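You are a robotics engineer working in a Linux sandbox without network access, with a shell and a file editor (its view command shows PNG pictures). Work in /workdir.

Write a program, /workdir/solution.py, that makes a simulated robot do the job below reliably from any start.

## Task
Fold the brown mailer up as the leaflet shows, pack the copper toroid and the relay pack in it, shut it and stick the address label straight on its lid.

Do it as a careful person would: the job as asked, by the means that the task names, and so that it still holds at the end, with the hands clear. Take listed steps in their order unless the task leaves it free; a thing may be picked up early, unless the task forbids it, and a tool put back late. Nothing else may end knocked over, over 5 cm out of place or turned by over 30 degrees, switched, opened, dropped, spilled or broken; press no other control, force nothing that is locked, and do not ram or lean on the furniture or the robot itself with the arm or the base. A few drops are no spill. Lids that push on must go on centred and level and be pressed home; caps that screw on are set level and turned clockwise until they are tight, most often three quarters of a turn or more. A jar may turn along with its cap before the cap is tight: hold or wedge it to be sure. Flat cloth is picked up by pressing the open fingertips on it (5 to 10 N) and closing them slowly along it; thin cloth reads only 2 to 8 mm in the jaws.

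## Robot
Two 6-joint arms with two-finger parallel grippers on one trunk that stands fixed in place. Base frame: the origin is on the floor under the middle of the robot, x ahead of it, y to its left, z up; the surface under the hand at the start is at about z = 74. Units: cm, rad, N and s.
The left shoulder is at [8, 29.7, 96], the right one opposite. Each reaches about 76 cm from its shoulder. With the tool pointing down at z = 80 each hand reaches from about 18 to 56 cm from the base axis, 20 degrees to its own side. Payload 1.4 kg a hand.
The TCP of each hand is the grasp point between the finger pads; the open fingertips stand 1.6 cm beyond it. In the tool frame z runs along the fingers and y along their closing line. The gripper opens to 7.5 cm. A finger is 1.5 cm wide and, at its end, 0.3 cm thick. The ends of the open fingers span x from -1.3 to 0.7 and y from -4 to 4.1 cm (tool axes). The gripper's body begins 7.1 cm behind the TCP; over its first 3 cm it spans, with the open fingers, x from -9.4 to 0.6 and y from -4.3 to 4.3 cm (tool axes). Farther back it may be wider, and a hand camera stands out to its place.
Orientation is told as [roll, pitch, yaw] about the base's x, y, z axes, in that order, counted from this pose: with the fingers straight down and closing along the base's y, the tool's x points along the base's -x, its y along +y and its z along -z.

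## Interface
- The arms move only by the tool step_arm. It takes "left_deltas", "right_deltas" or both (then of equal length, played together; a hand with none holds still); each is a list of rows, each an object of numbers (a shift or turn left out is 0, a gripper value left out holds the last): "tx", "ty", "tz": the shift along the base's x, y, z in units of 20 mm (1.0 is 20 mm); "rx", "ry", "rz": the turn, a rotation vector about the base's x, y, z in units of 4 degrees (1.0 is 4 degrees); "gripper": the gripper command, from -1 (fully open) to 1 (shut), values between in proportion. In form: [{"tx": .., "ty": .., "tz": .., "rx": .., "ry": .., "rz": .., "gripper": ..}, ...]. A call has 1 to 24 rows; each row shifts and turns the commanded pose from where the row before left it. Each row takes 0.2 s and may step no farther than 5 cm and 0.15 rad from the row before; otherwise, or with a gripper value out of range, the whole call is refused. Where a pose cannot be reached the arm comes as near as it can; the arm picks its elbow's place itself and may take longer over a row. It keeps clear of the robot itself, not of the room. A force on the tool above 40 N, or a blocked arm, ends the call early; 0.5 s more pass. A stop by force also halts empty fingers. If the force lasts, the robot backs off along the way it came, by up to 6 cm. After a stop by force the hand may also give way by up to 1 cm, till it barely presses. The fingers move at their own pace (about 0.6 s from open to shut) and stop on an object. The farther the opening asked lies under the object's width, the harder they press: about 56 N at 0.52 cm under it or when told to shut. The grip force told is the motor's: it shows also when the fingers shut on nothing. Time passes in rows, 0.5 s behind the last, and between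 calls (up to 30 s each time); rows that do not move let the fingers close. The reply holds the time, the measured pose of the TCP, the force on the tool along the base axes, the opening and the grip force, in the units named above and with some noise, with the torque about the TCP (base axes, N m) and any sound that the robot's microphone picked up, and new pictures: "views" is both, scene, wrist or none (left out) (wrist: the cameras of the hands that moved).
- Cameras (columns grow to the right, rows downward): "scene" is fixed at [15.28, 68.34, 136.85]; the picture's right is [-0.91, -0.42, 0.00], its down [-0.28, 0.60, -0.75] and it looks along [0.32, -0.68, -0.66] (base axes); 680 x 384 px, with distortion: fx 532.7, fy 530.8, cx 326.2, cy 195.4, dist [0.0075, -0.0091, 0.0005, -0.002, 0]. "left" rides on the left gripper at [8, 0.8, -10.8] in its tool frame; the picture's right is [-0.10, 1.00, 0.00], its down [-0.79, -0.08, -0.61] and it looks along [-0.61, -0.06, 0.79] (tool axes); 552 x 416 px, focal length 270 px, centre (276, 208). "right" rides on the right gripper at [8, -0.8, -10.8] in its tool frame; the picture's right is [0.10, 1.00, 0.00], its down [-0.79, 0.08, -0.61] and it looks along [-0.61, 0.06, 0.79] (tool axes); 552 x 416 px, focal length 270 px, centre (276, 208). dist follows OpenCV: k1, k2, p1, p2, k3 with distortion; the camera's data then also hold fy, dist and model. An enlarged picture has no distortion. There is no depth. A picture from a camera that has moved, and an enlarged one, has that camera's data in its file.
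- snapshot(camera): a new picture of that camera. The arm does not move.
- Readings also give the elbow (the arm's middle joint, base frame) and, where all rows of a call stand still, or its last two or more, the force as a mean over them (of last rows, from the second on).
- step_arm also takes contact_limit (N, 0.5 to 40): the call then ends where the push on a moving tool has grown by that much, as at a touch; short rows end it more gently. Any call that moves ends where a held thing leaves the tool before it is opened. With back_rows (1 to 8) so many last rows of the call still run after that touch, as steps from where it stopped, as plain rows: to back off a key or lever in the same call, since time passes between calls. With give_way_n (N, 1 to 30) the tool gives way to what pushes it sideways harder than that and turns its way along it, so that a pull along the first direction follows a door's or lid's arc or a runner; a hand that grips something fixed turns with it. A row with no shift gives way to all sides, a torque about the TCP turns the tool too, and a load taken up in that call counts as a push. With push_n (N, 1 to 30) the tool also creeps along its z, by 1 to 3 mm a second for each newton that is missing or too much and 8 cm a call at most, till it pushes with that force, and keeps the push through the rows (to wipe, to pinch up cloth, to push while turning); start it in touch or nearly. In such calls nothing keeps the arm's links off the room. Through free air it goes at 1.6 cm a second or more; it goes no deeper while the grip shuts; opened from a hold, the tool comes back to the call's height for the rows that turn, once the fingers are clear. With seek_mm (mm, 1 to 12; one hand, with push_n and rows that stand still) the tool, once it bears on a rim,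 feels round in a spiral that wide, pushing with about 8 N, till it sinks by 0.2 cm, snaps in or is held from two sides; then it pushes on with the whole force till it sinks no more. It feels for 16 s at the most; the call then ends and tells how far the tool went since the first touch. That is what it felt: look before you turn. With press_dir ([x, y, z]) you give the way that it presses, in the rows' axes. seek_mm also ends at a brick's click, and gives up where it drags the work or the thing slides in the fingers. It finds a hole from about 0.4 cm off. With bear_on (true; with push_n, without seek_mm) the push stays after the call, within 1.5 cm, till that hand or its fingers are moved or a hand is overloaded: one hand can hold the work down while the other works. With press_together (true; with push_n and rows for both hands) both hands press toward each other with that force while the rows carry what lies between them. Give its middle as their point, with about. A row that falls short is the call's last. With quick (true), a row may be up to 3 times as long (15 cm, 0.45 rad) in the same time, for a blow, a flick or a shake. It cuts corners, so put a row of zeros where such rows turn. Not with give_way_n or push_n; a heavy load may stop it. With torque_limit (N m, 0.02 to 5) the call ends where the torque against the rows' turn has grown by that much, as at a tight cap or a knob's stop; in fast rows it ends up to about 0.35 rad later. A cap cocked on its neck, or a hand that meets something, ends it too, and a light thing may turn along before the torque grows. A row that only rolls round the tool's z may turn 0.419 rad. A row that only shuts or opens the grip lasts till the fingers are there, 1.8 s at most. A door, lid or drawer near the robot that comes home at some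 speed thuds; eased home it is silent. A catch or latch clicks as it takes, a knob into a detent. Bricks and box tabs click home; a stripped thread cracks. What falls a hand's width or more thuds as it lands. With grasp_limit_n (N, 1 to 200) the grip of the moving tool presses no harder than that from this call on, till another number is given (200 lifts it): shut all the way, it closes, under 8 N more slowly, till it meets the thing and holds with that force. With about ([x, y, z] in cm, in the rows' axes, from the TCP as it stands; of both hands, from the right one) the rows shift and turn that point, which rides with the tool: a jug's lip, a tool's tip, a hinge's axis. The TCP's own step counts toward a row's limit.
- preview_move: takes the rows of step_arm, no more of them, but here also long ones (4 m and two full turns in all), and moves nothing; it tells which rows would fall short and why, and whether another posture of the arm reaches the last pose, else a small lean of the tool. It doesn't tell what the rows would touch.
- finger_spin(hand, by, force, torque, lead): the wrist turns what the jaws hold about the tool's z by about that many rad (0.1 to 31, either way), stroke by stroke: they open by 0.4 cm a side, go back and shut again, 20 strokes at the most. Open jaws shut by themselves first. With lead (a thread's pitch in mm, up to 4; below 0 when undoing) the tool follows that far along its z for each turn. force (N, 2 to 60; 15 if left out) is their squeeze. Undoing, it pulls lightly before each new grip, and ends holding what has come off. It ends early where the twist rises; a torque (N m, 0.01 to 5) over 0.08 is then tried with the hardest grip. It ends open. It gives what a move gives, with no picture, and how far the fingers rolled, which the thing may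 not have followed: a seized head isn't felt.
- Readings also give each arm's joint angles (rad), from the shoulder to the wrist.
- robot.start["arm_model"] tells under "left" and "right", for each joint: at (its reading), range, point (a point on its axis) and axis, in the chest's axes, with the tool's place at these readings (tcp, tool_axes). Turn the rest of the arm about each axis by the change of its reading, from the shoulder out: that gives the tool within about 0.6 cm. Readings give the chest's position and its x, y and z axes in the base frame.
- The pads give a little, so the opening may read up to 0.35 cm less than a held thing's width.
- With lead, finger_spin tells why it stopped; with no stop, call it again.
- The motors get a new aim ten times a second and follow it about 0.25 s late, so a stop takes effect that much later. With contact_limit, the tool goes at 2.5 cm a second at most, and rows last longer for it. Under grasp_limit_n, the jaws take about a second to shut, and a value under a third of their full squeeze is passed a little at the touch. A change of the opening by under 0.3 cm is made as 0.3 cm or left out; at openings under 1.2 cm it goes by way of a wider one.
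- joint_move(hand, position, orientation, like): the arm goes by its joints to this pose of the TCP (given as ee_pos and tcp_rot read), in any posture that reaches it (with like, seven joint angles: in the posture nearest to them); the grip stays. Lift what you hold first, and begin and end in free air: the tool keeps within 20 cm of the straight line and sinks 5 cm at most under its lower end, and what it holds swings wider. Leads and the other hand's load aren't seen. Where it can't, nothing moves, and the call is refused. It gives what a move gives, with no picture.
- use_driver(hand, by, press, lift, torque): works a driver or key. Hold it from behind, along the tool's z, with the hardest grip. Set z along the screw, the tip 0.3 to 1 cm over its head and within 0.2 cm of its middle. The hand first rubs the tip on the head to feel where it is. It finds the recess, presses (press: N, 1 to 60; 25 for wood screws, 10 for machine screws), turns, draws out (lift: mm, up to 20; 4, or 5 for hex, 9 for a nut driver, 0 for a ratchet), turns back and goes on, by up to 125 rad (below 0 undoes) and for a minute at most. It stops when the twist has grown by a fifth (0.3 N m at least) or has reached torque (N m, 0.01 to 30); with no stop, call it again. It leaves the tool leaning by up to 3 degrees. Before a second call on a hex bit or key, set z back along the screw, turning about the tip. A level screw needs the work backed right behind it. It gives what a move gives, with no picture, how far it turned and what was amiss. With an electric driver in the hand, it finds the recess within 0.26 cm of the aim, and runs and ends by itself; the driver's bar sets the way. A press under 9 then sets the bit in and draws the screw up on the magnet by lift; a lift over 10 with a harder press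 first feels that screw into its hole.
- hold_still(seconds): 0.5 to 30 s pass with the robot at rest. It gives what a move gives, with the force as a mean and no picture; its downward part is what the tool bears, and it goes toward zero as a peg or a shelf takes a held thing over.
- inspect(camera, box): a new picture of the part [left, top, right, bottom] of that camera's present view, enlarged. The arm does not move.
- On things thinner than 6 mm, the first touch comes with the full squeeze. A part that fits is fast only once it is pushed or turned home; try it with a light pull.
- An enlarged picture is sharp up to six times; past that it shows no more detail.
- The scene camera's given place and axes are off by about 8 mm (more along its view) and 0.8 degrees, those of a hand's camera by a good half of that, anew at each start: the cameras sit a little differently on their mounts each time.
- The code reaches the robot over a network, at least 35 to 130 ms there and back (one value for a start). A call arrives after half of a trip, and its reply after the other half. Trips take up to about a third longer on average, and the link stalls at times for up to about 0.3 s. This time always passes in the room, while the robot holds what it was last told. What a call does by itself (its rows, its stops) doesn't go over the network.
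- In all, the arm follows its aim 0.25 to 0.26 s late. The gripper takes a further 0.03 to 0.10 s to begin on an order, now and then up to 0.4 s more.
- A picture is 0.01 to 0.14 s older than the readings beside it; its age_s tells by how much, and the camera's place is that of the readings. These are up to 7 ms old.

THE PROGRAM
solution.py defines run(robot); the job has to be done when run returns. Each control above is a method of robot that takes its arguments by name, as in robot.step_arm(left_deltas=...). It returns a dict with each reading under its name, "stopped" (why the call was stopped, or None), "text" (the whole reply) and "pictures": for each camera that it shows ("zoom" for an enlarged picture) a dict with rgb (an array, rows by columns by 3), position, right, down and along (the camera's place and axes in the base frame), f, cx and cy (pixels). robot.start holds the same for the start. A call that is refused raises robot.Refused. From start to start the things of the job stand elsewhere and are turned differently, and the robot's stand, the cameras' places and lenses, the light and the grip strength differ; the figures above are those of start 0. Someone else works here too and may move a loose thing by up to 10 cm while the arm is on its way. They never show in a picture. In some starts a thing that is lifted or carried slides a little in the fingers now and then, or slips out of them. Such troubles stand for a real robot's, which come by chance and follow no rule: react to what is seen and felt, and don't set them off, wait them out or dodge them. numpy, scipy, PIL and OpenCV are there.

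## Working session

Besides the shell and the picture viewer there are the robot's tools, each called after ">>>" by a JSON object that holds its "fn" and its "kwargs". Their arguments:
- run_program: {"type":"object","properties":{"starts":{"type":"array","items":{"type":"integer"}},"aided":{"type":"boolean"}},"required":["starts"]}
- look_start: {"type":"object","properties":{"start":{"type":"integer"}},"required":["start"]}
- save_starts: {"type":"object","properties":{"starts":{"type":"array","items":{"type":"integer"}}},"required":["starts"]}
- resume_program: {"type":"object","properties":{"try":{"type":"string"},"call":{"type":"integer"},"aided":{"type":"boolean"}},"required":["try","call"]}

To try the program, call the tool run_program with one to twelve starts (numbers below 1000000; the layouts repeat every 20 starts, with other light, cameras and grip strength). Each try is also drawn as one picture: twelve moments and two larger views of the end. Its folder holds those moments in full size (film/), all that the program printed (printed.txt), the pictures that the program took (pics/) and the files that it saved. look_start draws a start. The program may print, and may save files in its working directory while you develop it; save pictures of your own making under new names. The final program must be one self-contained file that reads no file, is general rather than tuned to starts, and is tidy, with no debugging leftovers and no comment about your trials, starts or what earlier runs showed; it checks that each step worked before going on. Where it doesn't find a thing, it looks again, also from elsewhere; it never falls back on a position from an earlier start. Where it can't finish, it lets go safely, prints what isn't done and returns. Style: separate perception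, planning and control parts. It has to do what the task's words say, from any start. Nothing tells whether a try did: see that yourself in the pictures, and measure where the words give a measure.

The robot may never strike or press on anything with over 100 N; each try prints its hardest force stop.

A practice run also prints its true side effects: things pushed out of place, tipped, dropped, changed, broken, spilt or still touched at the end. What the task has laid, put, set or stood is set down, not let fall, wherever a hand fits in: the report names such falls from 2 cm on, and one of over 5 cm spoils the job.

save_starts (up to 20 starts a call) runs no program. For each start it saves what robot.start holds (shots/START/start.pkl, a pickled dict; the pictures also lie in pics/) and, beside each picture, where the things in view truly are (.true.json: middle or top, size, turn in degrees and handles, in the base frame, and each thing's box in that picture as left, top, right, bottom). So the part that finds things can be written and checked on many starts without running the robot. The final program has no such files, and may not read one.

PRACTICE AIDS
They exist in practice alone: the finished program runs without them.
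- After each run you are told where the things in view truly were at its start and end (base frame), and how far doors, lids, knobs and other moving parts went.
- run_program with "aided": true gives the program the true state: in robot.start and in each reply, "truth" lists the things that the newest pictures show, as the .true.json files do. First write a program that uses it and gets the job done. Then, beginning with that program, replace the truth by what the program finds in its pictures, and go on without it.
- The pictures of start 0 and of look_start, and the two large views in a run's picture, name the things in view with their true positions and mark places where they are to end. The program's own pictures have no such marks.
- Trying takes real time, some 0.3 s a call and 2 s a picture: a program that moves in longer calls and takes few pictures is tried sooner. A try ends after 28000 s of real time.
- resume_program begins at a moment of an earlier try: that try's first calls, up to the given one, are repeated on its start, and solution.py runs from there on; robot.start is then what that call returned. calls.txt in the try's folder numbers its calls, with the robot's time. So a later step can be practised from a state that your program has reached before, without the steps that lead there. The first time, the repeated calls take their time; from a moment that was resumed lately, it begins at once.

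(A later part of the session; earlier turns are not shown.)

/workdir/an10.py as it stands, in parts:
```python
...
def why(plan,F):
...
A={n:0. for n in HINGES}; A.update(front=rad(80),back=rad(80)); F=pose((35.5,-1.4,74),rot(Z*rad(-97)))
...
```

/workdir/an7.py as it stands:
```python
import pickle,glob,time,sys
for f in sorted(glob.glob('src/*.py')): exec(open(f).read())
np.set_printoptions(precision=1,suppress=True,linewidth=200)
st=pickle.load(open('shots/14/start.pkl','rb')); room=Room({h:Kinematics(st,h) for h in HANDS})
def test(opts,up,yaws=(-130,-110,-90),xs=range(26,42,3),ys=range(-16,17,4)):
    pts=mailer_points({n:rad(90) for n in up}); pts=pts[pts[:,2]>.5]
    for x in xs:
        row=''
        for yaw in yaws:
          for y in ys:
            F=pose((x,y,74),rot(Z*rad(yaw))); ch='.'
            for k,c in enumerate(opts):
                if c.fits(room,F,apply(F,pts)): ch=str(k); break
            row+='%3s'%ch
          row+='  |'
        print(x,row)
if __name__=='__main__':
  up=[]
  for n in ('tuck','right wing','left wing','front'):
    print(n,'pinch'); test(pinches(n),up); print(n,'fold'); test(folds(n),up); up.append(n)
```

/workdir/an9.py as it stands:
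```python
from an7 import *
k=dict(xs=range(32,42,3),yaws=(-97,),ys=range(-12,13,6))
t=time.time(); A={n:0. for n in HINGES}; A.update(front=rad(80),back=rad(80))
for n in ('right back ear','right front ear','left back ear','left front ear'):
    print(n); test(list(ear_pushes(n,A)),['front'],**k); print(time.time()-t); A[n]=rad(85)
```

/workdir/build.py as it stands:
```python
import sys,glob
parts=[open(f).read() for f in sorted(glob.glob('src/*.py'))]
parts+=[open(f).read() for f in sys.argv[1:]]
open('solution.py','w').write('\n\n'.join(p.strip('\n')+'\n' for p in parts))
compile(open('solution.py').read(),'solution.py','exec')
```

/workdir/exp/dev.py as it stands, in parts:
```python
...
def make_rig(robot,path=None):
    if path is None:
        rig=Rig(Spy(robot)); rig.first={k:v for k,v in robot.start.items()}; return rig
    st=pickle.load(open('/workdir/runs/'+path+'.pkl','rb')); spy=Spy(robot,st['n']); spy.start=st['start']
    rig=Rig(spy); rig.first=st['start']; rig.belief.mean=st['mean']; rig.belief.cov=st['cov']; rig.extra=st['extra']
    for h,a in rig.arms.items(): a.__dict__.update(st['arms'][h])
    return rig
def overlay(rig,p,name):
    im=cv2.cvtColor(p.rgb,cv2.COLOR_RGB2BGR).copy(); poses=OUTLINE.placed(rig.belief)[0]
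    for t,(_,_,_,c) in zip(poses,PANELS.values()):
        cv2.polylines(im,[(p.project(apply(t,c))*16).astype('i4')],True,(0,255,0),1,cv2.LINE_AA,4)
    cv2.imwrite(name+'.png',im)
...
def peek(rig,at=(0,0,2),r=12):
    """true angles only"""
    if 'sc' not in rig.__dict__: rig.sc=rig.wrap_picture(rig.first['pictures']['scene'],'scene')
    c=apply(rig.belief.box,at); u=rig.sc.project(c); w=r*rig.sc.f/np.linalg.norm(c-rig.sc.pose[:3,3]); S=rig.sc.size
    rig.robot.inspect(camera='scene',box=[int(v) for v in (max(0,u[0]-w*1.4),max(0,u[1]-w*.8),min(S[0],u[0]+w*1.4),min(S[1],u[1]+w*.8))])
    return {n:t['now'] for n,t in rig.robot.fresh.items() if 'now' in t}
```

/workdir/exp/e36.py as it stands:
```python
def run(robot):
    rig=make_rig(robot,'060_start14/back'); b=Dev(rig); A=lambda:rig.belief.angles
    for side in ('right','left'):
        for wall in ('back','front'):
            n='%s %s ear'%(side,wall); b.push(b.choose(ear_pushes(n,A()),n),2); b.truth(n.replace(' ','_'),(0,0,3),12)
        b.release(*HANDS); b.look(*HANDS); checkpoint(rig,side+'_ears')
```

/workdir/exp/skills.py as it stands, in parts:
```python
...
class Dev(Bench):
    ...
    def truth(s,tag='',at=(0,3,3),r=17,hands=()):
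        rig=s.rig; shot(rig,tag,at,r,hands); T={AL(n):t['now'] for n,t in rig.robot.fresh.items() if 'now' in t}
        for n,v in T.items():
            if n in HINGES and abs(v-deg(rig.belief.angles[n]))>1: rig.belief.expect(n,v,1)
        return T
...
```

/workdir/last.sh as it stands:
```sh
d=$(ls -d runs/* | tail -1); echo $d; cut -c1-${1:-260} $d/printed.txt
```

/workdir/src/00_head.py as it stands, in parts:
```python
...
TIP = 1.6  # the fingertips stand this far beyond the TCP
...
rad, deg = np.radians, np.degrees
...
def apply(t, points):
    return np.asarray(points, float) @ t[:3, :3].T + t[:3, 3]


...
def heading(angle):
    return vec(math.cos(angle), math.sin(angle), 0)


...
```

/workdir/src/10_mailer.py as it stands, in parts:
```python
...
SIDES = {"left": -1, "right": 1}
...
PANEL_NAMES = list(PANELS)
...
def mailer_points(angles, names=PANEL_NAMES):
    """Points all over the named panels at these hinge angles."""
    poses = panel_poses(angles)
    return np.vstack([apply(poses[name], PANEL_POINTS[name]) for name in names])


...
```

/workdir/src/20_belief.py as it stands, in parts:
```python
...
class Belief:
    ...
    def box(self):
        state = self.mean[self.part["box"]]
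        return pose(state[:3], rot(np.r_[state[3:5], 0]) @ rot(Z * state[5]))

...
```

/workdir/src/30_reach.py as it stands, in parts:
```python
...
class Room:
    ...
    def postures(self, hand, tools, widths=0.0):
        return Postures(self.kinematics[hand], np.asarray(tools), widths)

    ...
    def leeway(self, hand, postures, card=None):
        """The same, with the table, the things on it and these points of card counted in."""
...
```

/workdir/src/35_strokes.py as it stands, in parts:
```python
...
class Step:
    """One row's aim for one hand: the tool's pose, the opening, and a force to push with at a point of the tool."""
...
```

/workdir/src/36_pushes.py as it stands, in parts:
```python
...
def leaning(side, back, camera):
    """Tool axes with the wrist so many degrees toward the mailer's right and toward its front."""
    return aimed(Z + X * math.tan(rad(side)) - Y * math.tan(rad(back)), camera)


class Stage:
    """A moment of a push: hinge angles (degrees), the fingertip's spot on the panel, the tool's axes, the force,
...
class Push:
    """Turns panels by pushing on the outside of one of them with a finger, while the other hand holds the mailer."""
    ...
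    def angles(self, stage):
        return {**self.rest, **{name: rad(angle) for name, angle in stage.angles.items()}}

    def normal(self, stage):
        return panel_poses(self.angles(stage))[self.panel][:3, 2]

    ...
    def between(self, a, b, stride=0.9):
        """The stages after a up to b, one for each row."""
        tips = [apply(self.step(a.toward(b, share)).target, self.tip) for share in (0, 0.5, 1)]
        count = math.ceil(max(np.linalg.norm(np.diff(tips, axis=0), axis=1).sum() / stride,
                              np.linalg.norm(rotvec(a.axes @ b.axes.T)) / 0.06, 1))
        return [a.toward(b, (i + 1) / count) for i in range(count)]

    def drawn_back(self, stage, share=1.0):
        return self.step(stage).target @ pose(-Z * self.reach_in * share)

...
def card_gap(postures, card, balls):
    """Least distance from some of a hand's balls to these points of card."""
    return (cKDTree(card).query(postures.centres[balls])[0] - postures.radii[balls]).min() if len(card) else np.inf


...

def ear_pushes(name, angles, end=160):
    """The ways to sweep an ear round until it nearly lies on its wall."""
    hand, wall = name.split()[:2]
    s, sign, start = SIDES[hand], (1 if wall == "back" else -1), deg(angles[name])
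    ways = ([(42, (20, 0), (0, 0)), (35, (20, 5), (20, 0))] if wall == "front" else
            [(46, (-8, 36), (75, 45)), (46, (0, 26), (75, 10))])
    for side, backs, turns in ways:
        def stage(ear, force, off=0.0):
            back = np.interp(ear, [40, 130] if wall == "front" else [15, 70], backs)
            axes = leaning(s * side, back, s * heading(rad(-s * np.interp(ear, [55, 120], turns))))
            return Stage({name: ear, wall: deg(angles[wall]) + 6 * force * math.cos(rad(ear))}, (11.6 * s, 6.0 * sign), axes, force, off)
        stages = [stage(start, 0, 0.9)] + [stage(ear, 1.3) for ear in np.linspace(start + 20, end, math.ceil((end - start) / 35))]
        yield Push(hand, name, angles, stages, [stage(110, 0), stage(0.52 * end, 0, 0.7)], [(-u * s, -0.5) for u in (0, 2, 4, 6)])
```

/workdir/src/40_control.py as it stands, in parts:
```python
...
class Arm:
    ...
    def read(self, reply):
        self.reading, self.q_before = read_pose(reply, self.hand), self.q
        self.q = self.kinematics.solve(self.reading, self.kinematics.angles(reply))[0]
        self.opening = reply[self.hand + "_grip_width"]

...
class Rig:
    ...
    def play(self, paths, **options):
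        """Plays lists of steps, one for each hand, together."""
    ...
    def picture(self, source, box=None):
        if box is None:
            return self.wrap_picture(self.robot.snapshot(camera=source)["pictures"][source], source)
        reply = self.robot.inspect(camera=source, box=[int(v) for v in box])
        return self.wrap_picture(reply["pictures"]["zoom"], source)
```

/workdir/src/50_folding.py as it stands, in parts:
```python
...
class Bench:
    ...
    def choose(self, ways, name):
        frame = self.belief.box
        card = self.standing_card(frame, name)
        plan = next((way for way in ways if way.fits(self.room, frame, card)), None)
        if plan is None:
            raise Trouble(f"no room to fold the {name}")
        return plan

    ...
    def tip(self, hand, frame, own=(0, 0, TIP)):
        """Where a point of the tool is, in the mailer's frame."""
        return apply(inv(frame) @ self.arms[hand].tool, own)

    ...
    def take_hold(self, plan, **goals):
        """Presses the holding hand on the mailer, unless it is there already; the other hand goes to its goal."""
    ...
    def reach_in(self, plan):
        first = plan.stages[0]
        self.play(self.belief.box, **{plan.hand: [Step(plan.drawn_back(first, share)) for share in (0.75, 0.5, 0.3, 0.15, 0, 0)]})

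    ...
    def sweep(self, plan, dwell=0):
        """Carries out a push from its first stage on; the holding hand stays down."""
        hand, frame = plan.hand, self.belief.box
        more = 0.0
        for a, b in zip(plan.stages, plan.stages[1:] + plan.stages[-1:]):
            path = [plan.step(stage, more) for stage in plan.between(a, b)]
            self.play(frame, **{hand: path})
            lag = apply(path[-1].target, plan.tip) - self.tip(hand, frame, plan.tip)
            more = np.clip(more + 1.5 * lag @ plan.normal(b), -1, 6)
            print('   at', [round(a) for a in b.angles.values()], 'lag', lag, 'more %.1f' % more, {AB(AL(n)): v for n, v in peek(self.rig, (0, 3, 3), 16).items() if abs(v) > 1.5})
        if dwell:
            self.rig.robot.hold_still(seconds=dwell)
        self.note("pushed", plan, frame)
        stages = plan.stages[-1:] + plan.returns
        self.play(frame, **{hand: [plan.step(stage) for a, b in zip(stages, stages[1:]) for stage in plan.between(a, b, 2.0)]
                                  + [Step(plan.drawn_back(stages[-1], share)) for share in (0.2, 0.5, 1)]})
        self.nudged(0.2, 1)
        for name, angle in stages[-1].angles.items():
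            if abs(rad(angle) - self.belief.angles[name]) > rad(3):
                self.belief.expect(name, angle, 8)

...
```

View /workdir/v/a.jpg

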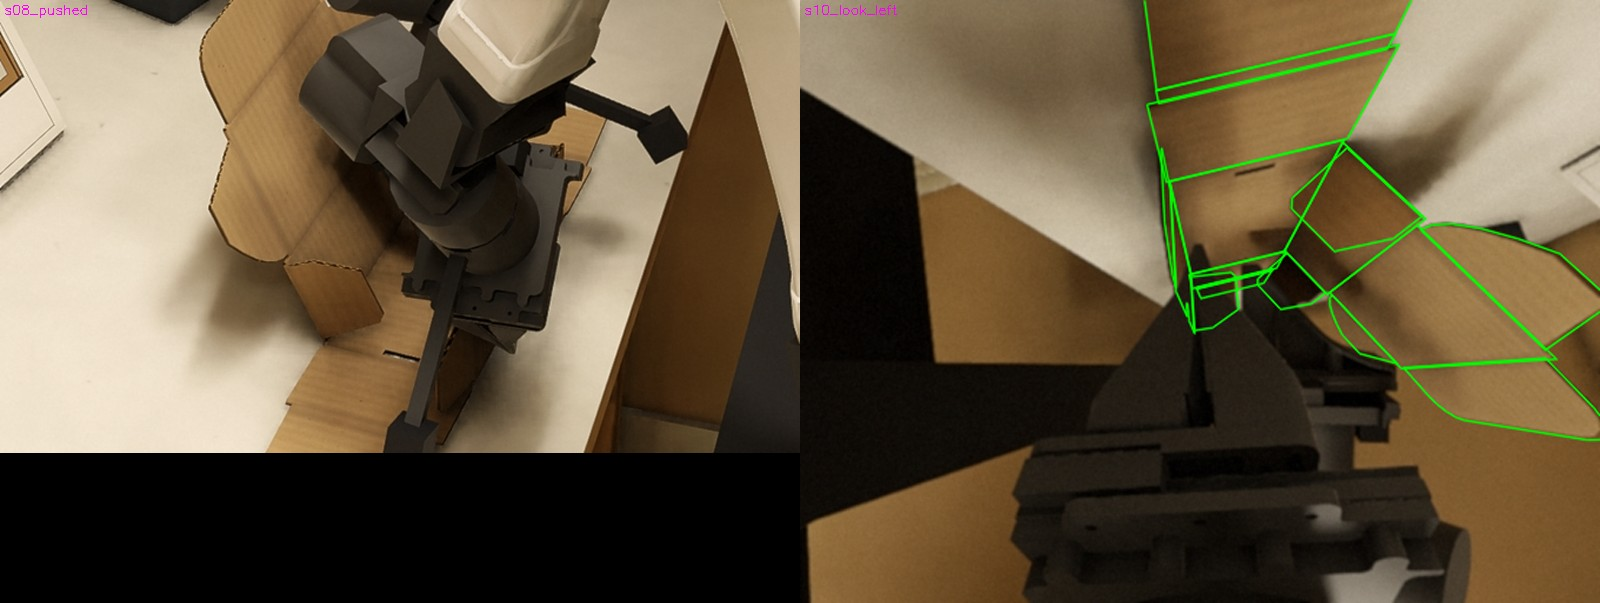

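```bash
cd /workdir && cat > exp/e38.py <<'EOF'
def run(robot):
    rig=make_rig(robot,'064_start14/right_ears'); b=Dev(rig); A=lambda:rig.belief.angles; n='left front ear'; h='left'
    for r in (1.45,2.6):
        plan=b.choose(ear_pushes(n,A()),n)
        for s in plan.stages+plan.returns: s.spot[1]=-4.55-r
        b.take_hold(plan,**{h:rig.belief.box@plan.drawn_back(plan.stages[0])}); b.reach_in(plan); F=rig.belief.box; a=rig.arms[h]
        st=[s for s0,s1 in zip(plan.stages[:3],plan.stages[1:4]) for s in plan.between(s0,s1,.7)]
        for s in st[:9]:
            step=plan.step(s); b.play(F,**{h:[step]}); T=peek(rig,(-8,-3,2),10)
            print('ear %d'%s.angles[n],'aim',apply(step.target,plan.tip),'tip',b.tip(h,F,plan.tip),'at',step.at,'sent-q',deg(a.sent-a.q).round(1),rig.reply[h+'_wrist_force'],T.get('left front ear'),T.get('front wall'))
            if T.get('left front ear',0)>45: break
        p=rig.picture(h); overlay(rig,p,'own%d'%r); p=rig.picture('right'); overlay(rig,p,'other%d'%r)
        b.play(F,**{h:[plan.step(plan.stages[0])]*2+[Step(plan.drawn_back(plan.stages[0],k)) for k in (.3,.6,1)]}); b.truth('x')
EOF
python3 build.py exp/dev.py exp/skills.py exp/e38.py
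```

```text
(no output)
```

>>> {"fn": "resume_program", "kwargs": {"try": "064_start14", "call": 173, "aided": true}}

```text
start 14: the program ran to its end; ended at 293 s after 48 calls; force stops 0; side effects: order is still touched; picture: runs/065_start14/film.png
truly, at the start (base frame, cm): brown mailer middle [38.2, 2.4, 74.1], turned -85.0 degrees; copper toroid middle [48.5, 26.3, 74.8], turned 20.0 degrees; brown mailer inside top [38.6, 2.4, 74.3], turned -85.0 degrees; relay pack middle [32.5, 27.2, 74.8], turned -124.0 degrees; address label middle [57.9, -29.0, 81.6], turned -109.0 degrees; brown mailer left wall top middle [36.9, 17.1, 74.1], turned to -0.0 degrees (shut 90.0, open 0.0); brown mailer left inner wall middle [36.7, 20.1, 74.1], turned to -0.0 degrees (shut 90.0, open 0.0); brown mailer left outer wall middle [37.2, 14.0, 74.1], turned to -0.0 degrees (shut 90.0, open 0.0); brown mailer right front ear middle [32.0, -8.7, 74.1], turned to -0.0 degrees (shut 90.0, open 0.0); brown mailer left front ear middle [30.2, 12.1, 74.1], turned to -0.0 degrees (shut 90.0, open 0.0); brown mailer front wall middle [31.0, 1.7, 74.1], turned to 0.0 degrees (shut 90.0, open 0.0); brown mailer left back ear middle [44.5, 13.4, 74.1], turned to 0.0 degrees (shut 90.0, open 0.0); brown mailer right outer wall middle [39.3, -9.2, 74.1], turned to -0.0 degrees (shut 90.0, open 0.0); brown mailer right wall top middle [39.5, -12.4, 74.1], turned to -0.0 degrees (shut 90.0, open 0.0); brown mailer right inner wall middle [39.8, -15.4, 74.1], turned to -0.0 degrees (shut 90.0, open 0.0); brown mailer left lid wing middle [51.8, 13.3, 74.1], turned to 0.0 degrees (shut 90.0, open 0.0)
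truly, at the end (base frame, cm): brown mailer middle [35.6, -1.3, 74.1], turned -95.0 degrees; copper toroid middle [48.5, 26.3, 74.8], turned 20.0 degrees; brown mailer inside top [36.0, -1.4, 74.3], turned -95.0 degrees; relay pack middle [32.5, 27.2, 74.8], turned -124.0 degrees; address label middle [57.9, -29.0, 81.6], turned -109.0 degrees; brown mailer front wall middle [30.6, -0.9, 76.9], turned to 80.6 degrees (shut 90.0, open 0.0); brown mailer back wall middle [41.4, -1.8, 76.7], turned to 62.7 degrees (shut 90.0, open 0.0); brown mailer left front ear middle [32.2, 9.3, 76.9], turned to 23.0 degrees (shut 90.0, open 0.0); brown mailer right front ear middle [31.8, -9.3, 77.1], turned to 98.0 degrees (shut 90.0, open 0.0); brown mailer right back ear middle [38.9, -10.1, 77.4], turned to 90.9 degrees (shut 90.0, open 0.0); brown mailer left wall top middle [36.8, 13.4, 74.2], turned to 1.0 degrees (shut 90.0, open 0.0); brown mailer left inner wall middle [37.1, 16.4, 74.2], turned to -0.1 degrees (shut 90.0, open 0.0); brown mailer left outer wall middle [36.5, 10.3, 74.2], turned to 0.1 degrees (shut 90.0, open 0.0); brown mailer right outer wall middle [34.6, -12.9, 74.1], turned to 0.0 degrees (shut 90.0, open 0.0); brown mailer lid middle [44.6, -2.1, 83.1], turned to 1.0 degrees (shut 90.0, open 0.0); brown mailer left back ear middle [42.2, 8.6, 76.5], turned to -1.0 degrees (shut 90.0, open 0.0)
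truly, parts that move: brown mailer left wall top turns from 90 (shut) to 0 (open) degrees: -0 at the start, -0 to 1.1 on the way, 1 at the end; brown mailer left inner wall turns from 90 (shut) to 0 (open) degrees: -0 at the start, -0.1 to -0 on the way, -0.1 at the end; brown mailer left outer wall turns from 90 (shut) to 0 (open) degrees: -0 at the start, -0 to 0.1 on the way, 0.1 at the end; brown mailer right front ear turns from 90 (shut) to 0 (open) degrees: -0 at the start, -1.1 to 170.3 on the way, 98 at the end; brown mailer left front ear turns from 90 (shut) to 0 (open) degrees: -0 at the start, -1 to 50.5 on the way, 23 at the end; brown mailer front wall turns from 90 (shut) to 0 (open) degrees: 0 at the start, 0 to 93.1 on the way, 80.6 at the end; brown mailer left back ear turns from 90 (shut) to 0 (open) degrees: 0 at the start, -1.1 to 0 on the way, -1 at the end; brown mailer right outer wall turns from 90 (shut) to 0 (open) degrees: -0 at the start, -0 to -0 on the way, 0 at the end
t [-2.29  0.56 -0.4 ] sent-q [-0.6 -1.4 -0.8 -0.  -0.7 -1. ] [-1.5, -0.6, -5.9] 5.7 75.6
ear 14 aim [-11.66  -4.72   1.52] tip [-11.59  -4.78   1.43] at [-0.55  0.28  1.6 ] sent-q [-0.6 -0.2 -1.  -1.  -0.5 -1.1] [-6.0, -0.7, -0.2] 8.7 78.4
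ear 19 aim [-11.56  -4.21   1.62] tip [-11.55  -4.51   1.48] at [-0.55  0.28  1.6 ] sent-q [-0.6  0.6 -1.2 -2.1 -0.3 -1.3] [-6.4, 2.0, 1.8] 11.6 82.4
ear 31 aim [-11.41  -3.7    1.74] tip [-11.48  -4.37   1.46] at [-0.55  0.28  1.6 ] sent-q [-0.9  0.8 -1.5 -2.7 -1.1 -1.5] [-7.0, 3.3, 2.9] 13.2 84.7
ear 42 aim [-11.18  -3.25   1.86] tip [-11.39  -4.23   1.41] at [-2.29  0.56 -0.4 ] sent-q [-0.7  0.8 -1.5 -3.  -1.1 -0.7] [-7.0, 2.6, 3.4] 15.4 87.5
ear 54 aim [-10.83  -2.81   2.  ] tip [-11.18  -4.17   1.33] at [-2.07  0.53 -0.15] sent-q [-0.5  0.6 -1.7 -3.3 -1.3 -0.2] [-6.2, 2.5, 2.8] 17.8 88.0
ear 66 aim [-10.38  -2.47   2.15] tip [-10.83  -4.3    1.39] at [-2.07  0.53 -0.15] sent-q [-0.4  0.7 -1.6 -4.3 -1.2 -0.2] [-8.0, 2.4, 2.7] 16.5 89.3
ear 78 aim [-9.75 -2.19  2.31] tip [-10.41  -4.37   1.36] at [-1.85  0.49  0.1 ] sent-q [ 0.   0.6 -2.1 -3.6 -1.3 -0.5] [-8.1, 5.0, 3.6] 15.5 91.7
1 x [35.6, -1.3, 74.1] -95.0 0 bw=62 fw=80 lbe=-1 lfe=5 lwt=1 lid=1 rbe=90 rfe=98
ear 10 aim [-11.73  -5.35   2.59] tip [-11.58  -5.15   2.79] at [-0.55  0.28  1.6 ] sent-q [-0.5  1.2 -0.7 -0.1 -0.9 -0.8] [-5.4, 2.0, 1.3] 5.5 80.5
ear 15 aim [-11.71  -4.79   2.66] tip [-11.65  -4.85   2.76] at [-0.55  0.28  1.6 ] sent-q [-0.5  1.1 -0.8 -1.2 -0.4 -0.7] [-6.2, 0.3, 2.6] 9.4 81.2
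ear 20 aim [-11.62  -4.24   2.71] tip [-11.62  -4.44   2.78] at [-0.55  0.28  1.6 ] sent-q [-0.5  1.2 -1.1 -1.9 -0.4 -0.9] [-6.1, 0.6, 1.4] 13.2 85.6
ear 25 aim [-11.47  -3.7    2.71] tip [-11.54  -3.99   2.72] at [-0.55  0.28  1.6 ] sent-q [-0.4  1.2 -1.1 -2.7 -0.4 -0.9] [-7.2, 1.7, 2.9] 17.1 90.9
ear 36 aim [-11.27  -3.24   2.76] tip [-11.44  -3.78   2.65] at [-0.55  0.28  1.6 ] sent-q [-0.4  1.2 -1.5 -2.7 -0.8 -1. ] [-7.1, 2.2, 2.6] 19.3 93.1
ear 47 aim [-10.97  -2.81   2.82] tip [-11.24  -3.62   2.55] at [-0.55  0.28  1.6 ] sent-q [-0.3  1.1 -1.6 -2.9 -1.   0.2] [-7.4, 3.2, 3.6] 26.1 93.1
ear 58 aim [-10.56  -2.43   2.89] tip [-10.94  -3.27   2.54] at [-0.55  0.28  1.6 ] sent-q [-0.   1.  -1.4 -3.1 -1.6  0.1] [-5.4, 3.2, 2.7] 38.4 93.1
ear 70 aim [-10.06  -2.15   2.99] tip [-10.49  -3.11   2.52] at [-0.55  0.28  1.6 ] sent-q [ 0.3  0.8 -1.4 -2.8 -1.9  0.1] [-6.0, 4.3, 2.5] 50.5 93.1
2 x [35.6, -1.3, 74.1] -95.0 0 bw=62 fw=80 lbe=-1 lfe=23 lwt=1 lid=1 rbe=90 rfe=98
```

```bash
cd /workdir
cat > an12.py <<'EOF'
from an10 import *
name='right back ear'; s=1
def gaps(ear,side,back,turn):
    g=[]
    for w in (72,92):
        ax=leaning(side,back,heading(rad(-turn))); st_=Stage({name:ear,'back':w if ear<125 else w-12},(11.9,6.6),ax,1.3)
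        P=Push('right',name,A,[st_],[st_],[]); x=P.step(st_); p=room.postures('right',F@x.target)
        c=apply(F,mailer_points(P.angles(st_),[n for n in PANEL_NAMES if n not in(name,'back')])); c=c[c[:,2]>74.6]
        g.append(min(card_gap(p,c,slice(None)),room.leeway('right',p)))
    return min(g),TIP-x.at[2]
for ear in (0,25,45,65,90,115,140,160):
    R=[(gaps(ear,a,b,t),a,b,t) for a in (38,46,54) for b in (0,12,24,36) for t in (0,25,50,75,100)]
    R=[r for r in R if r[0][1]<1.6]; R.sort(key=lambda r:-r[0][0]); print(ear,[(round(float(r[0][0]),1),)+r[1:] for r in R[:9]])
EOF
python3 an12.py
```

```text
0 [(3.7, 54, 0, 75), (3.7, 54, 12, 75), (3.6, 54, 24, 75), (3.5, 54, 12, 100), (3.4, 54, 36, 75), (3.3, 54, 24, 100), (3.3, 46, 0, 100), (3.2, 46, 12, 100), (3.0, 54, 36, 100)]
25 [(3.9, 54, 12, 100), (3.8, 46, 36, 100), (3.8, 54, 24, 100), (3.7, 54, 36, 75), (3.6, 46, 24, 100), (3.6, 54, 36, 100), (3.5, 54, 24, 75), (3.4, 54, 12, 75), (3.3, 54, 0, 100)]
45 [(3.8, 54, 24, 100), (3.8, 54, 12, 100), (3.7, 46, 36, 100), (3.5, 54, 36, 100), (3.5, 54, 36, 75), (3.5, 46, 24, 100), (3.3, 54, 0, 100), (3.2, 38, 36, 0), (3.1, 46, 12, 100)]
65 [(3.5, 54, 24, 100), (3.5, 54, 36, 100), (3.3, 46, 36, 100), (3.0, 54, 12, 100), (3.0, 46, 24, 0), (2.9, 46, 24, 100), (2.9, 38, 36, 25), (2.7, 54, 0, 100), (2.7, 54, 36, 75)]
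90 [(2.9, 54, 36, 100), (2.9, 38, 24, 0), (2.8, 46, 24, 0), (2.5, 54, 24, 100), (2.2, 46, 36, 100), (2.2, 38, 36, 25), (2.0, 46, 36, 25), (1.8, 54, 12, 100), (1.8, 54, 36, 0)]
115 [(2.2, 46, 24, 0), (2.2, 38, 24, 0), (2.0, 46, 36, 25), (1.8, 38, 36, 25), (1.7, 54, 24, 0), (1.6, 54, 36, 100), (1.5, 46, 36, 0), (1.5, 38, 36, 0), (1.5, 54, 36, 0)]
140 [(2.8, 38, 24, 0), (2.7, 46, 24, 0), (2.2, 54, 24, 0), (2.0, 38, 36, 25), (2.0, 38, 36, 50), (1.9, 46, 36, 25), (1.7, 38, 24, 25), (1.4, 46, 24, 25), (1.3, 38, 12, 0)]
160 [(2.1, 38, 24, 0), (2.0, 46, 36, 25), (1.8, 38, 36, 25), (1.8, 46, 24, 0), (1.4, 54, 36, 0), (1.3, 54, 24, 0), (1.3, 46, 36, 0), (1.2, 38, 36, 0), (1.2, 38, 36, 50)]
```

```bash
cd /workdir && python3 - <<'EOF'
p='src/36_pushes.py'; s=open(p).read()
i=s.index('def ear_pushes')
s=s[:i]+'''def ear_pushes(name, angles, end=150):
    """The ways to sweep an ear round until it nearly lies on its wall."""
    hand, wall = name.split()[:2]
    s, start = SIDES[hand], deg(angles[name])
    if wall == "front":
        spot, ways = (11.9 * s, -6.7), [(42, (20, 20, 10, 0), (0, 0, 0, 0)), (35, (15, 15, 10, 5), (20, 20, 10, 0))]
    else:
        spot, ways = (11.9 * s, 6.6), [(50, (0, 22, 34, 30), (100, 100, 95, 20)), (46, (0, 15, 26, 24), (90, 90, 60, 5))]
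    for side, *courses in ways:
        def stage(ear, force, off=0.0):
            back, turn = (np.interp(ear, [10, 45, 90, 135], course) for course in courses)
            return Stage({name: ear, wall: 78 + 6 * force * math.cos(rad(ear))}, spot,
                         leaning(s * side, back, s * heading(rad(-s * turn))), force, off)
        stages = [stage(start, 0, 1.2)] + [stage(ear, np.interp(ear, [30, 90], [2.2, 1.6]))
                                           for ear in np.linspace(start + 25, end, math.ceil((end - start) / 32))]
        yield Push(hand, name, angles, stages, [stage(115, 0), stage(0.55 * end, 0, 0.7)], [(-u * s, -0.5) for u in (0, 2, 4, 6)])
'''
open(p,'w').write(s)
p='src/50_folding.py'; s=open(p).read()
i=s.index('        for a, b in zip(plan.stages, plan.stages[1:] + plan'); j=s.index("            print('   at', [round")
s=s[:i]+'''        for a, b in zip(plan.stages, plan.stages[1:]):
            stages = plan.between(a, b)
            for _ in range(3):
                path = [plan.step(stage, more) for stage in stages]
                self.play(frame, **{hand: path})
                lag = apply(path[-1].target, plan.tip) - self.tip(hand, frame, plan.tip)
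                more, stages = np.clip(more + 1.2 * lag @ plan.normal(b), -1, 5), [b]
                if abs(lag @ plan.normal(b)) < 0.45:
                    break
'''+s[j:]
open(p,'w').write(s)
EOF
python3 an10.py; python3 an9.py;  python3 build.py exp/dev.py exp/skills.py exp/e36.py
```

```text
46 68
right margin 19.0 lee 2.0 cmd 2.0 [3.5, 3.3, 3.2, 3.1, 3.0, 3.0, 2.7, 2.1, 2.0, 2.3, 1.7] ('back', 1) fits True
right margin 26.0 lee 3.3 cmd 3.3 [3.1, 3.3, 3.1, 2.9, 2.1, 1.0, 1.5, 1.9, 2.9, 2.4, 1.6] ('right wing', 37) fits True
right back ear
32   .  .  .  .  .  |
35   0  0  0  0  0  |
38   0  0  0  0  0  |
41   0  0  0  0  0  |
2.7232370376586914
right front ear
32   .  .  .  .  .  |
35   0  .  0  0  0  |
38   0  0  0  0  0  |
41   0  0  0  0  0  |
5.349235534667969
left back ear
32   0  0  0  0  0  |
35   0  0  0  0  0  |
38   0  0  0  0  0  |
41   0  0  0  .  .  |
9.880541324615479
left front ear
32   0  0  0  0  1  |
35   0  0  0  0  1  |
38   0  0  0  0  1  |
41   0  0  0  0  1  |
14.372107982635498
```

>>> {"fn": "resume_program", "kwargs": {"try": "060_start14", "call": 131, "aided": true}}

```text
start 14: the program crashed; ended at 240 s after 21 calls; force stops 0; side effects: order is still touched; picture: runs/066_start14/film.png
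truly, at the start (base frame, cm): brown mailer middle [38.2, 2.4, 74.1], turned -85.0 degrees; copper toroid middle [48.5, 26.3, 74.8], turned 20.0 degrees; brown mailer inside top [38.6, 2.4, 74.3], turned -85.0 degrees; relay pack middle [32.5, 27.2, 74.8], turned -124.0 degrees; address label middle [57.9, -29.0, 81.6], turned -109.0 degrees; brown mailer left wall top middle [36.9, 17.1, 74.1], turned to -0.0 degrees (shut 90.0, open 0.0); brown mailer left inner wall middle [36.7, 20.1, 74.1], turned to -0.0 degrees (shut 90.0, open 0.0); brown mailer left outer wall middle [37.2, 14.0, 74.1], turned to -0.0 degrees (shut 90.0, open 0.0); brown mailer right front ear middle [32.0, -8.7, 74.1], turned to -0.0 degrees (shut 90.0, open 0.0); brown mailer left front ear middle [30.2, 12.1, 74.1], turned to -0.0 degrees (shut 90.0, open 0.0); brown mailer front wall middle [31.0, 1.7, 74.1], turned to 0.0 degrees (shut 90.0, open 0.0); brown mailer left back ear middle [44.5, 13.4, 74.1], turned to 0.0 degrees (shut 90.0, open 0.0); brown mailer right outer wall middle [39.3, -9.2, 74.1], turned to -0.0 degrees (shut 90.0, open 0.0); brown mailer right wall top middle [39.5, -12.4, 74.1], turned to -0.0 degrees (shut 90.0, open 0.0); brown mailer right inner wall middle [39.8, -15.4, 74.1], turned to -0.0 degrees (shut 90.0, open 0.0); brown mailer left lid wing middle [51.8, 13.3, 74.1], turned to 0.0 degrees (shut 90.0, open 0.0)
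truly, at the end (base frame, cm): brown mailer middle [35.3, -1.7, 74.1], turned -97.0 degrees; copper toroid middle [48.5, 26.3, 74.8], turned 20.0 degrees; brown mailer inside top [35.7, -1.8, 74.3], turned -97.0 degrees; relay pack middle [32.5, 27.2, 74.8], turned -124.0 degrees; address label middle [57.9, -29.0, 81.6], turned -109.0 degrees; brown mailer front wall middle [30.4, -1.1, 76.9], turned to 80.2 degrees (shut 90.0, open 0.0); brown mailer right wall top middle [33.5, -16.4, 74.2], turned to 0.2 degrees (shut 90.0, open 0.0); brown mailer right outer wall middle [33.9, -13.3, 74.2], turned to 0.2 degrees (shut 90.0, open 0.0); brown mailer right inner wall middle [33.1, -19.4, 74.2], turned to -0.0 degrees (shut 90.0, open 0.0); brown mailer back wall middle [41.1, -2.5, 76.7], turned to 64.6 degrees (shut 90.0, open 0.0); brown mailer right front ear middle [29.0, -11.5, 76.7], turned to -1.0 degrees (shut 90.0, open 0.0); brown mailer right back ear middle [38.2, -10.7, 77.4], turned to 89.5 degrees (shut 90.0, open 0.0); brown mailer left outer wall middle [36.8, 9.8, 74.2], turned to 0.2 degrees (shut 90.0, open 0.0); brown mailer left front ear middle [31.6, 9.3, 76.7], turned to -1.0 degrees (shut 90.0, open 0.0); brown mailer left back ear middle [42.3, 7.9, 76.5], turned to -1.1 degrees (shut 90.0, open 0.0); brown mailer right lid wing middle [42.8, -12.5, 83.2], turned to 0.1 degrees (shut 90.0, open 0.0)
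truly, parts that move: brown mailer left wall top turns from 90 (shut) to 0 (open) degrees: -0 at the start, -0 to 1.1 on the way, 1.1 at the end; brown mailer left inner wall turns from 90 (shut) to 0 (open) degrees: -0 at the start, -0.1 to -0 on the way, -0.1 at the end; brown mailer left outer wall turns from 90 (shut) to 0 (open) degrees: -0 at the start, -0 to 0.2 on the way, 0.2 at the end; brown mailer right front ear turns from 90 (shut) to 0 (open) degrees: -0 at the start, -1.1 to -0 on the way, -1 at the end; brown mailer left front ear turns from 90 (shut) to 0 (open) degrees: -0 at the start, -1 to -0 on the way, -1 at the end; brown mailer front wall turns from 90 (shut) to 0 (open) degrees: 0 at the start, 0 to 80.3 on the way, 80.2 at the end; brown mailer left back ear turns from 90 (shut) to 0 (open) degrees: 0 at the start, -1.1 to 0 on the way, -1.1 at the end; brown mailer right outer wall turns from 90 (shut) to 0 (open) degrees: -0 at the start, -0 to 0.2 on the way, 0.2 at the end
   at [24, 90] lag [0.17 0.58 0.29] more -1.0 {'rbe': 35.5, 'front': 80.2, 'back': 80.0}
   at [55, 85] lag [-0.04 -0.24 -0.03] more -0.2 {'rbe': 51.6, 'front': 80.2, 'back': 80.0}
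   at [87, 79] lag [ 0.02  0.11 -0.03] more -0.3 {'rbe': 88.8, 'front': 80.2, 'back': 80.0}
   at [118, 73] lag [0.06 0.07 0.02] more -0.3 {'rbe': 126.5, 'front': 80.2, 'back': 69.0}
   at [150, 70] lag [ 0.08 -0.35 -0.19] more -0.6 {'rbe': 156.3, 'front': 80.2, 'back': 64.6}
1 pushed [35.3, -1.7, 74.1] -97.0 0 bw=64 fw=80 lbe=-1 lfe=-1 lid=1 rbe=156 rfe=-1
2 right_back_ear [35.3, -1.7, 74.1] -97.0 0 bw=64 fw=80 lbe=-1 lfe=-1 rbe=89 rfe=-1
Traceback (most recent call last):
  File "solution.py", line 1576, in run
    n='%s %s ear'%(side,wall); b.push(b.choose(ear_pushes(n,A()),n),2); b.truth(n.replace(' ','_'),(0,0,3),12)
                                      ~~~~~~~~^^^^^^^^^^^^^^^^^^^^^
  File "solution.py", line 1264, in choose
    raise Trouble(f"no room to fold the {name}")
<run_path>.Trouble: no room to fold the right front ear
```

```bash
cd /workdir && ./last.sh 150 | head -18
```

```text
runs/066_start14
   at [24, 90] lag [0.17 0.58 0.29] more -1.0 {'rbe': 35.5, 'front': 80.2, 'back': 80.0}
   at [55, 85] lag [-0.04 -0.24 -0.03] more -0.2 {'rbe': 51.6, 'front': 80.2, 'back': 80.0}
   at [87, 79] lag [ 0.02  0.11 -0.03] more -0.3 {'rbe': 88.8, 'front': 80.2, 'back': 80.0}
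   at [118, 73] lag [0.06 0.07 0.02] more -0.3 {'rbe': 126.5, 'front': 80.2, 'back': 69.0}
   at [150, 70] lag [ 0.08 -0.35 -0.19] more -0.6 {'rbe': 156.3, 'front': 80.2, 'back': 64.6}
1 pushed [35.3, -1.7, 74.1] -97.0 0 bw=64 fw=80 lbe=-1 lfe=-1 lid=1 rbe=156 rfe=-1
2 right_back_ear [35.3, -1.7, 74.1] -97.0 0 bw=64 fw=80 lbe=-1 lfe=-1 rbe=89 rfe=-1
Traceback (most recent call last):
  File "solution.py", line 1576, in run
    n='%s %s ear'%(side,wall); b.push(b.choose(ear_pushes(n,A()),n),2); b.truth(n.replace(' ','_'),(0,0,3),12)
                                      ~~~~~~~~^^^^^^^^^^^^^^^^^^^^^
  File "solution.py", line 1264, in choose
    raise Trouble(f"no room to fold the {name}")
```

```bash
cd /workdir && python3 - <<'EOF'
p='src/36_pushes.py'; s=open(p).read()
s=s.replace("[(42, (20, 20, 10, 0), (0, 0, 0, 0)), (35, (15, 15, 10, 5), (20, 20, 10, 0))]","[(42, (12, 10, 5, 0), (0,) * 4), (42, (8, 5, 0, 0), (15, 15, 10, 0)), (38, (3, 0, 0, -5), (0,) * 4)]")
open(p,'w').write(s)
EOF
cat > an13.py <<'EOF'
from an10 import *
A['right back ear']=rad(89); A['back']=rad(64)
for p in ear_pushes('right front ear',A): why(p,F)
k=dict(xs=range(32,42,3),yaws=(-97,),ys=range(-12,13,6)); test(list(ear_pushes('right front ear',A)),['front'],**k)
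EOF
python3 an13.py; python3 build.py exp/dev.py exp/skills.py exp/e36.py
```

```text
right margin 9.0 lee 1.8 cmd 1.8 [3.2, 3.0, 2.7, 2.6, 2.6, 2.8, 2.6, 2.5, 2.8, 2.3, 1.6] ('front', 24) fits True
right margin 14.0 lee 2.1 cmd 2.1 [3.2, 3.2, 2.9, 2.9, 3.0, 2.8, 2.4, 2.5, 2.8, 2.3, 1.6] ('front', 24) fits True
right margin 19.0 lee 3.8 cmd 3.8 [2.8, 2.9, 2.7, 2.7, 2.9, 3.0, 2.5, 2.5, 2.8, 2.4, 1.7] ('front', 24) fits True
32   2  2  2  2  2  |
35   0  0  0  0  0  |
38   0  0  0  0  0  |
41   0  0  0  0  0  |
```

>>> {"fn": "resume_program", "kwargs": {"try": "060_start14", "call": 131, "aided": true}}

```text
start 14: the program ran to its end; ended at 327 s after 84 calls; force stops 0; side effects: none; picture: runs/067_start14/film.png
truly, at the start (base frame, cm): brown mailer middle [38.2, 2.4, 74.1], turned -85.0 degrees; copper toroid middle [48.5, 26.3, 74.8], turned 20.0 degrees; brown mailer inside top [38.6, 2.4, 74.3], turned -85.0 degrees; relay pack middle [32.5, 27.2, 74.8], turned -124.0 degrees; address label middle [57.9, -29.0, 81.6], turned -109.0 degrees; brown mailer left wall top middle [36.9, 17.1, 74.1], turned to -0.0 degrees (shut 90.0, open 0.0); brown mailer left inner wall middle [36.7, 20.1, 74.1], turned to -0.0 degrees (shut 90.0, open 0.0); brown mailer left outer wall middle [37.2, 14.0, 74.1], turned to -0.0 degrees (shut 90.0, open 0.0); brown mailer right front ear middle [32.0, -8.7, 74.1], turned to -0.0 degrees (shut 90.0, open 0.0); brown mailer left front ear middle [30.2, 12.1, 74.1], turned to -0.0 degrees (shut 90.0, open 0.0); brown mailer front wall middle [31.0, 1.7, 74.1], turned to 0.0 degrees (shut 90.0, open 0.0); brown mailer left back ear middle [44.5, 13.4, 74.1], turned to 0.0 degrees (shut 90.0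, open 0.0); brown mailer right outer wall middle [39.3, -9.2, 74.1], turned to -0.0 degrees (shut 90.0, open 0.0); brown mailer right wall top middle [39.5, -12.4, 74.1], turned to -0.0 degrees (shut 90.0, open 0.0); brown mailer right inner wall middle [39.8, -15.4, 74.1], turned to -0.0 degrees (shut 90.0, open 0.0); brown mailer left lid wing middle [51.8, 13.3, 74.1], turned to 0.0 degrees (shut 90.0, open 0.0)
truly, at the end (base frame, cm): brown mailer middle [35.3, -1.7, 74.1], turned -97.0 degrees; copper toroid middle [48.5, 26.3, 74.8], turned 20.0 degrees; brown mailer inside top [35.7, -1.7, 74.3], turned -97.0 degrees; relay pack middle [32.5, 27.2, 74.8], turned -124.0 degrees; address label middle [57.9, -29.0, 81.6], turned -109.0 degrees; brown mailer front wall middle [29.9, -1.0, 76.8], turned to 71.5 degrees (shut 90.0, open 0.0); brown mailer back wall middle [40.9, -2.4, 76.7], turned to 66.5 degrees (shut 90.0, open 0.0); brown mailer left front ear middle [32.8, 7.3, 77.3], turned to 86.9 degrees (shut 90.0, open 0.0); brown mailer left wall top middle [37.1, 13.0, 74.2], turned to 1.0 degrees (shut 90.0, open 0.0); brown mailer left outer wall middle [36.7, 9.9, 74.2], turned to 0.2 degrees (shut 90.0, open 0.0); brown mailer left inner wall middle [37.5, 16.0, 74.2], turned to -0.1 degrees (shut 90.0, open 0.0); brown mailer left back ear middle [40.1, 6.3, 77.4], turned to 87.5 degrees (shut 90.0, open 0.0); brown mailer right front ear middle [30.7, -9.7, 77.3], turned to 89.6 degrees (shut 90.0, open 0.0); brown mailer right back ear middle [38.0, -10.6, 77.4], turned to 89.1 degrees (shut 90.0, open 0.0); brown mailer lid middle [43.7, -2.7, 83.4], turned to 1.1 degrees (shut 90.0, open 0.0); brown mailer left lid wing middle [44.9, 6.9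, 83.3], turned to 0.1 degrees (shut 90.0, open 0.0)
truly, parts that move: brown mailer left wall top turns from 90 (shut) to 0 (open) degrees: -0 at the start, -0 to 1.1 on the way, 1 at the end; brown mailer left inner wall turns from 90 (shut) to 0 (open) degrees: -0 at the start, -0.1 to -0 on the way, -0.1 at the end; brown mailer left outer wall turns from 90 (shut) to 0 (open) degrees: -0 at the start, -0 to 0.3 on the way, 0.2 at the end; brown mailer right front ear turns from 90 (shut) to 0 (open) degrees: -0 at the start, -1.1 to 156.3 on the way, 89.6 at the end; brown mailer left front ear turns from 90 (shut) to 0 (open) degrees: -0 at the start, -1 to 154.2 on the way, 86.9 at the end; brown mailer front wall turns from 90 (shut) to 0 (open) degrees: 0 at the start, 0 to 92.7 on the way, 71.5 at the end; brown mailer left back ear turns from 90 (shut) to 0 (open) degrees: 0 at the start, -1.1 to 153.9 on the way, 87.5 at the end; brown mailer right outer wall turns from 90 (shut) to 0 (open) degrees: -0 at the start, -0 to 0.2 on the way, 0.2 at the end
'front': 89.1, 'back': 65.1, 'rbe': 89.2}
   at [87, 79] lag [-0.24 -0.22  0.  ] more -0.3 {'rfe': 90.0, 'front': 80.7, 'rbe': 89.2, 'back': 65.1}
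   at [118, 73] lag [-0.11  0.1   0.03] more -0.2 {'rfe': 120.2, 'front': 74.0, 'rbe': 89.2, 'back': 65.1}
   at [150, 70] lag [-0.02  0.39  0.1 ] more -1.0 {'rfe': 154.8, 'front': 70.0, 'back': 65.1, 'rbe': 89.1}
3 pushed [35.3, -1.7, 74.1] -97.0 0 bw=65 fw=70 lbe=-1 lfe=-1 lid=1 rbe=89 rfe=154
4 right_front_ear [35.3, -1.7, 74.1] -97.0 0 bw=65 fw=70 lfe=-1 lid=1 rbe=89 rfe=89
5 look n 163 box 35.13 -1.53 -97.5 true [35.3, -1.7, 74.1] -97.0 0 back=65/65 front=70/71 lbe=-1/0 lfe=-1/0 lid=1/1 rbe=89/88 rfe=89/89 t 267.1
CHECKPOINT right_ears call 174
   at [25, 90] lag [-0.11  0.53  0.82] more -1.0 {'lbe': 33.4, 'front': 70.0, 'back': 72.4, 'rfe': 89.6, 'rbe': 89.1}
   at [56, 84] lag [ 0.08 -0.19  0.31] more -0.8 {'lbe': 50.3, 'front': 70.0, 'back': 75.2, 'rfe': 89.6, 'rbe': 89.1}
   at [87, 78] lag [ 0.09 -0.14  0.2 ] more -0.7 {'lbe': 83.7, 'front': 70.0, 'back': 75.2, 'rfe': 89.6, 'rbe': 89.1}
   at [119, 73] lag [0.13 0.19 0.45] more -0.5 {'lbe': 121.1, 'front': 70.0, 'back': 71.6, 'rfe': 89.6, 'rbe': 89.1}
   at [150, 70] lag [ 0.04 -0.15  0.01] more -0.6 {'lbe': 153.4, 'front': 70.0, 'back': 66.5, 'rfe': 89.6, 'rbe': 89.1}
6 pushed [35.3, -1.7, 74.1] -97.0 0 bw=66 fw=70 lbe=153 lfe=-1 lwt=1 lid=1 rbe=89 rfe=89
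7 left_back_ear [35.3, -1.7, 74.1] -97.0 0 bw=66 fw=70 lbe=87 lfe=-1 lwt=1 rbe=89 rfe=89
   at [24, 90] lag [-0.1  -0.13 -0.17] more -0.2 {'lfe': 30.9, 'front': 90.8, 'back': 66.5, 'lbe': 87.5, 'rfe': 89.6, 'rbe': 89.1}
   at [56, 85] lag [ 0.01  0.02 -0.12] more -0.2 {'lfe': 55.6, 'front': 90.8, 'back': 66.5, 'lbe': 87.5, 'rfe': 89.6, 'rbe': 89.1}
   at [87, 78] lag [-0.03 -0.14 -0.11] more -0.2 {'lfe': 90.5, 'front': 80.7, 'lbe': 87.5, 'back': 66.5, 'rfe': 89.6, 'rbe': 89.1}
   at [119, 73] lag [-0.01  0.19 -0.06] more -0.3 {'lfe': 120.4, 'front': 73.5, 'back': 66.5, 'lbe': 87.5, 'rfe': 89.6, 'rbe': 89.1}
   at [150, 70] lag [-0.18  0.23  0.01] more -0.7 {'lfe': 153.5, 'front': 71.7, 'back': 66.5, 'lbe': 87.5, 'rfe': 89.6, 'rbe': 89.1}
8 pushed [35.3, -1.7, 74.1] -97.0 0 bw=66 fw=71 lbe=87 lfe=154 lwt=1 lid=1 rbe=89 rfe=89
9 left_front_ear [35.3, -1.7, 74.1] -97.0 0 bw=66 fw=71 lbe=87 lfe=86 lwt=1 lid=1 rbe=89 rfe=89
10 look n 104 box 35.06 -1.58 -97.3 true [35.3, -1.7, 74.1] -97.0 0 back=66/66 front=71/71 lbe=87/87 lfe=86/86 lt=1/1 lid=1/0 rbe=89/88 rfe=89/89 t 326.9
CHECKPOINT left_ears call 215
```

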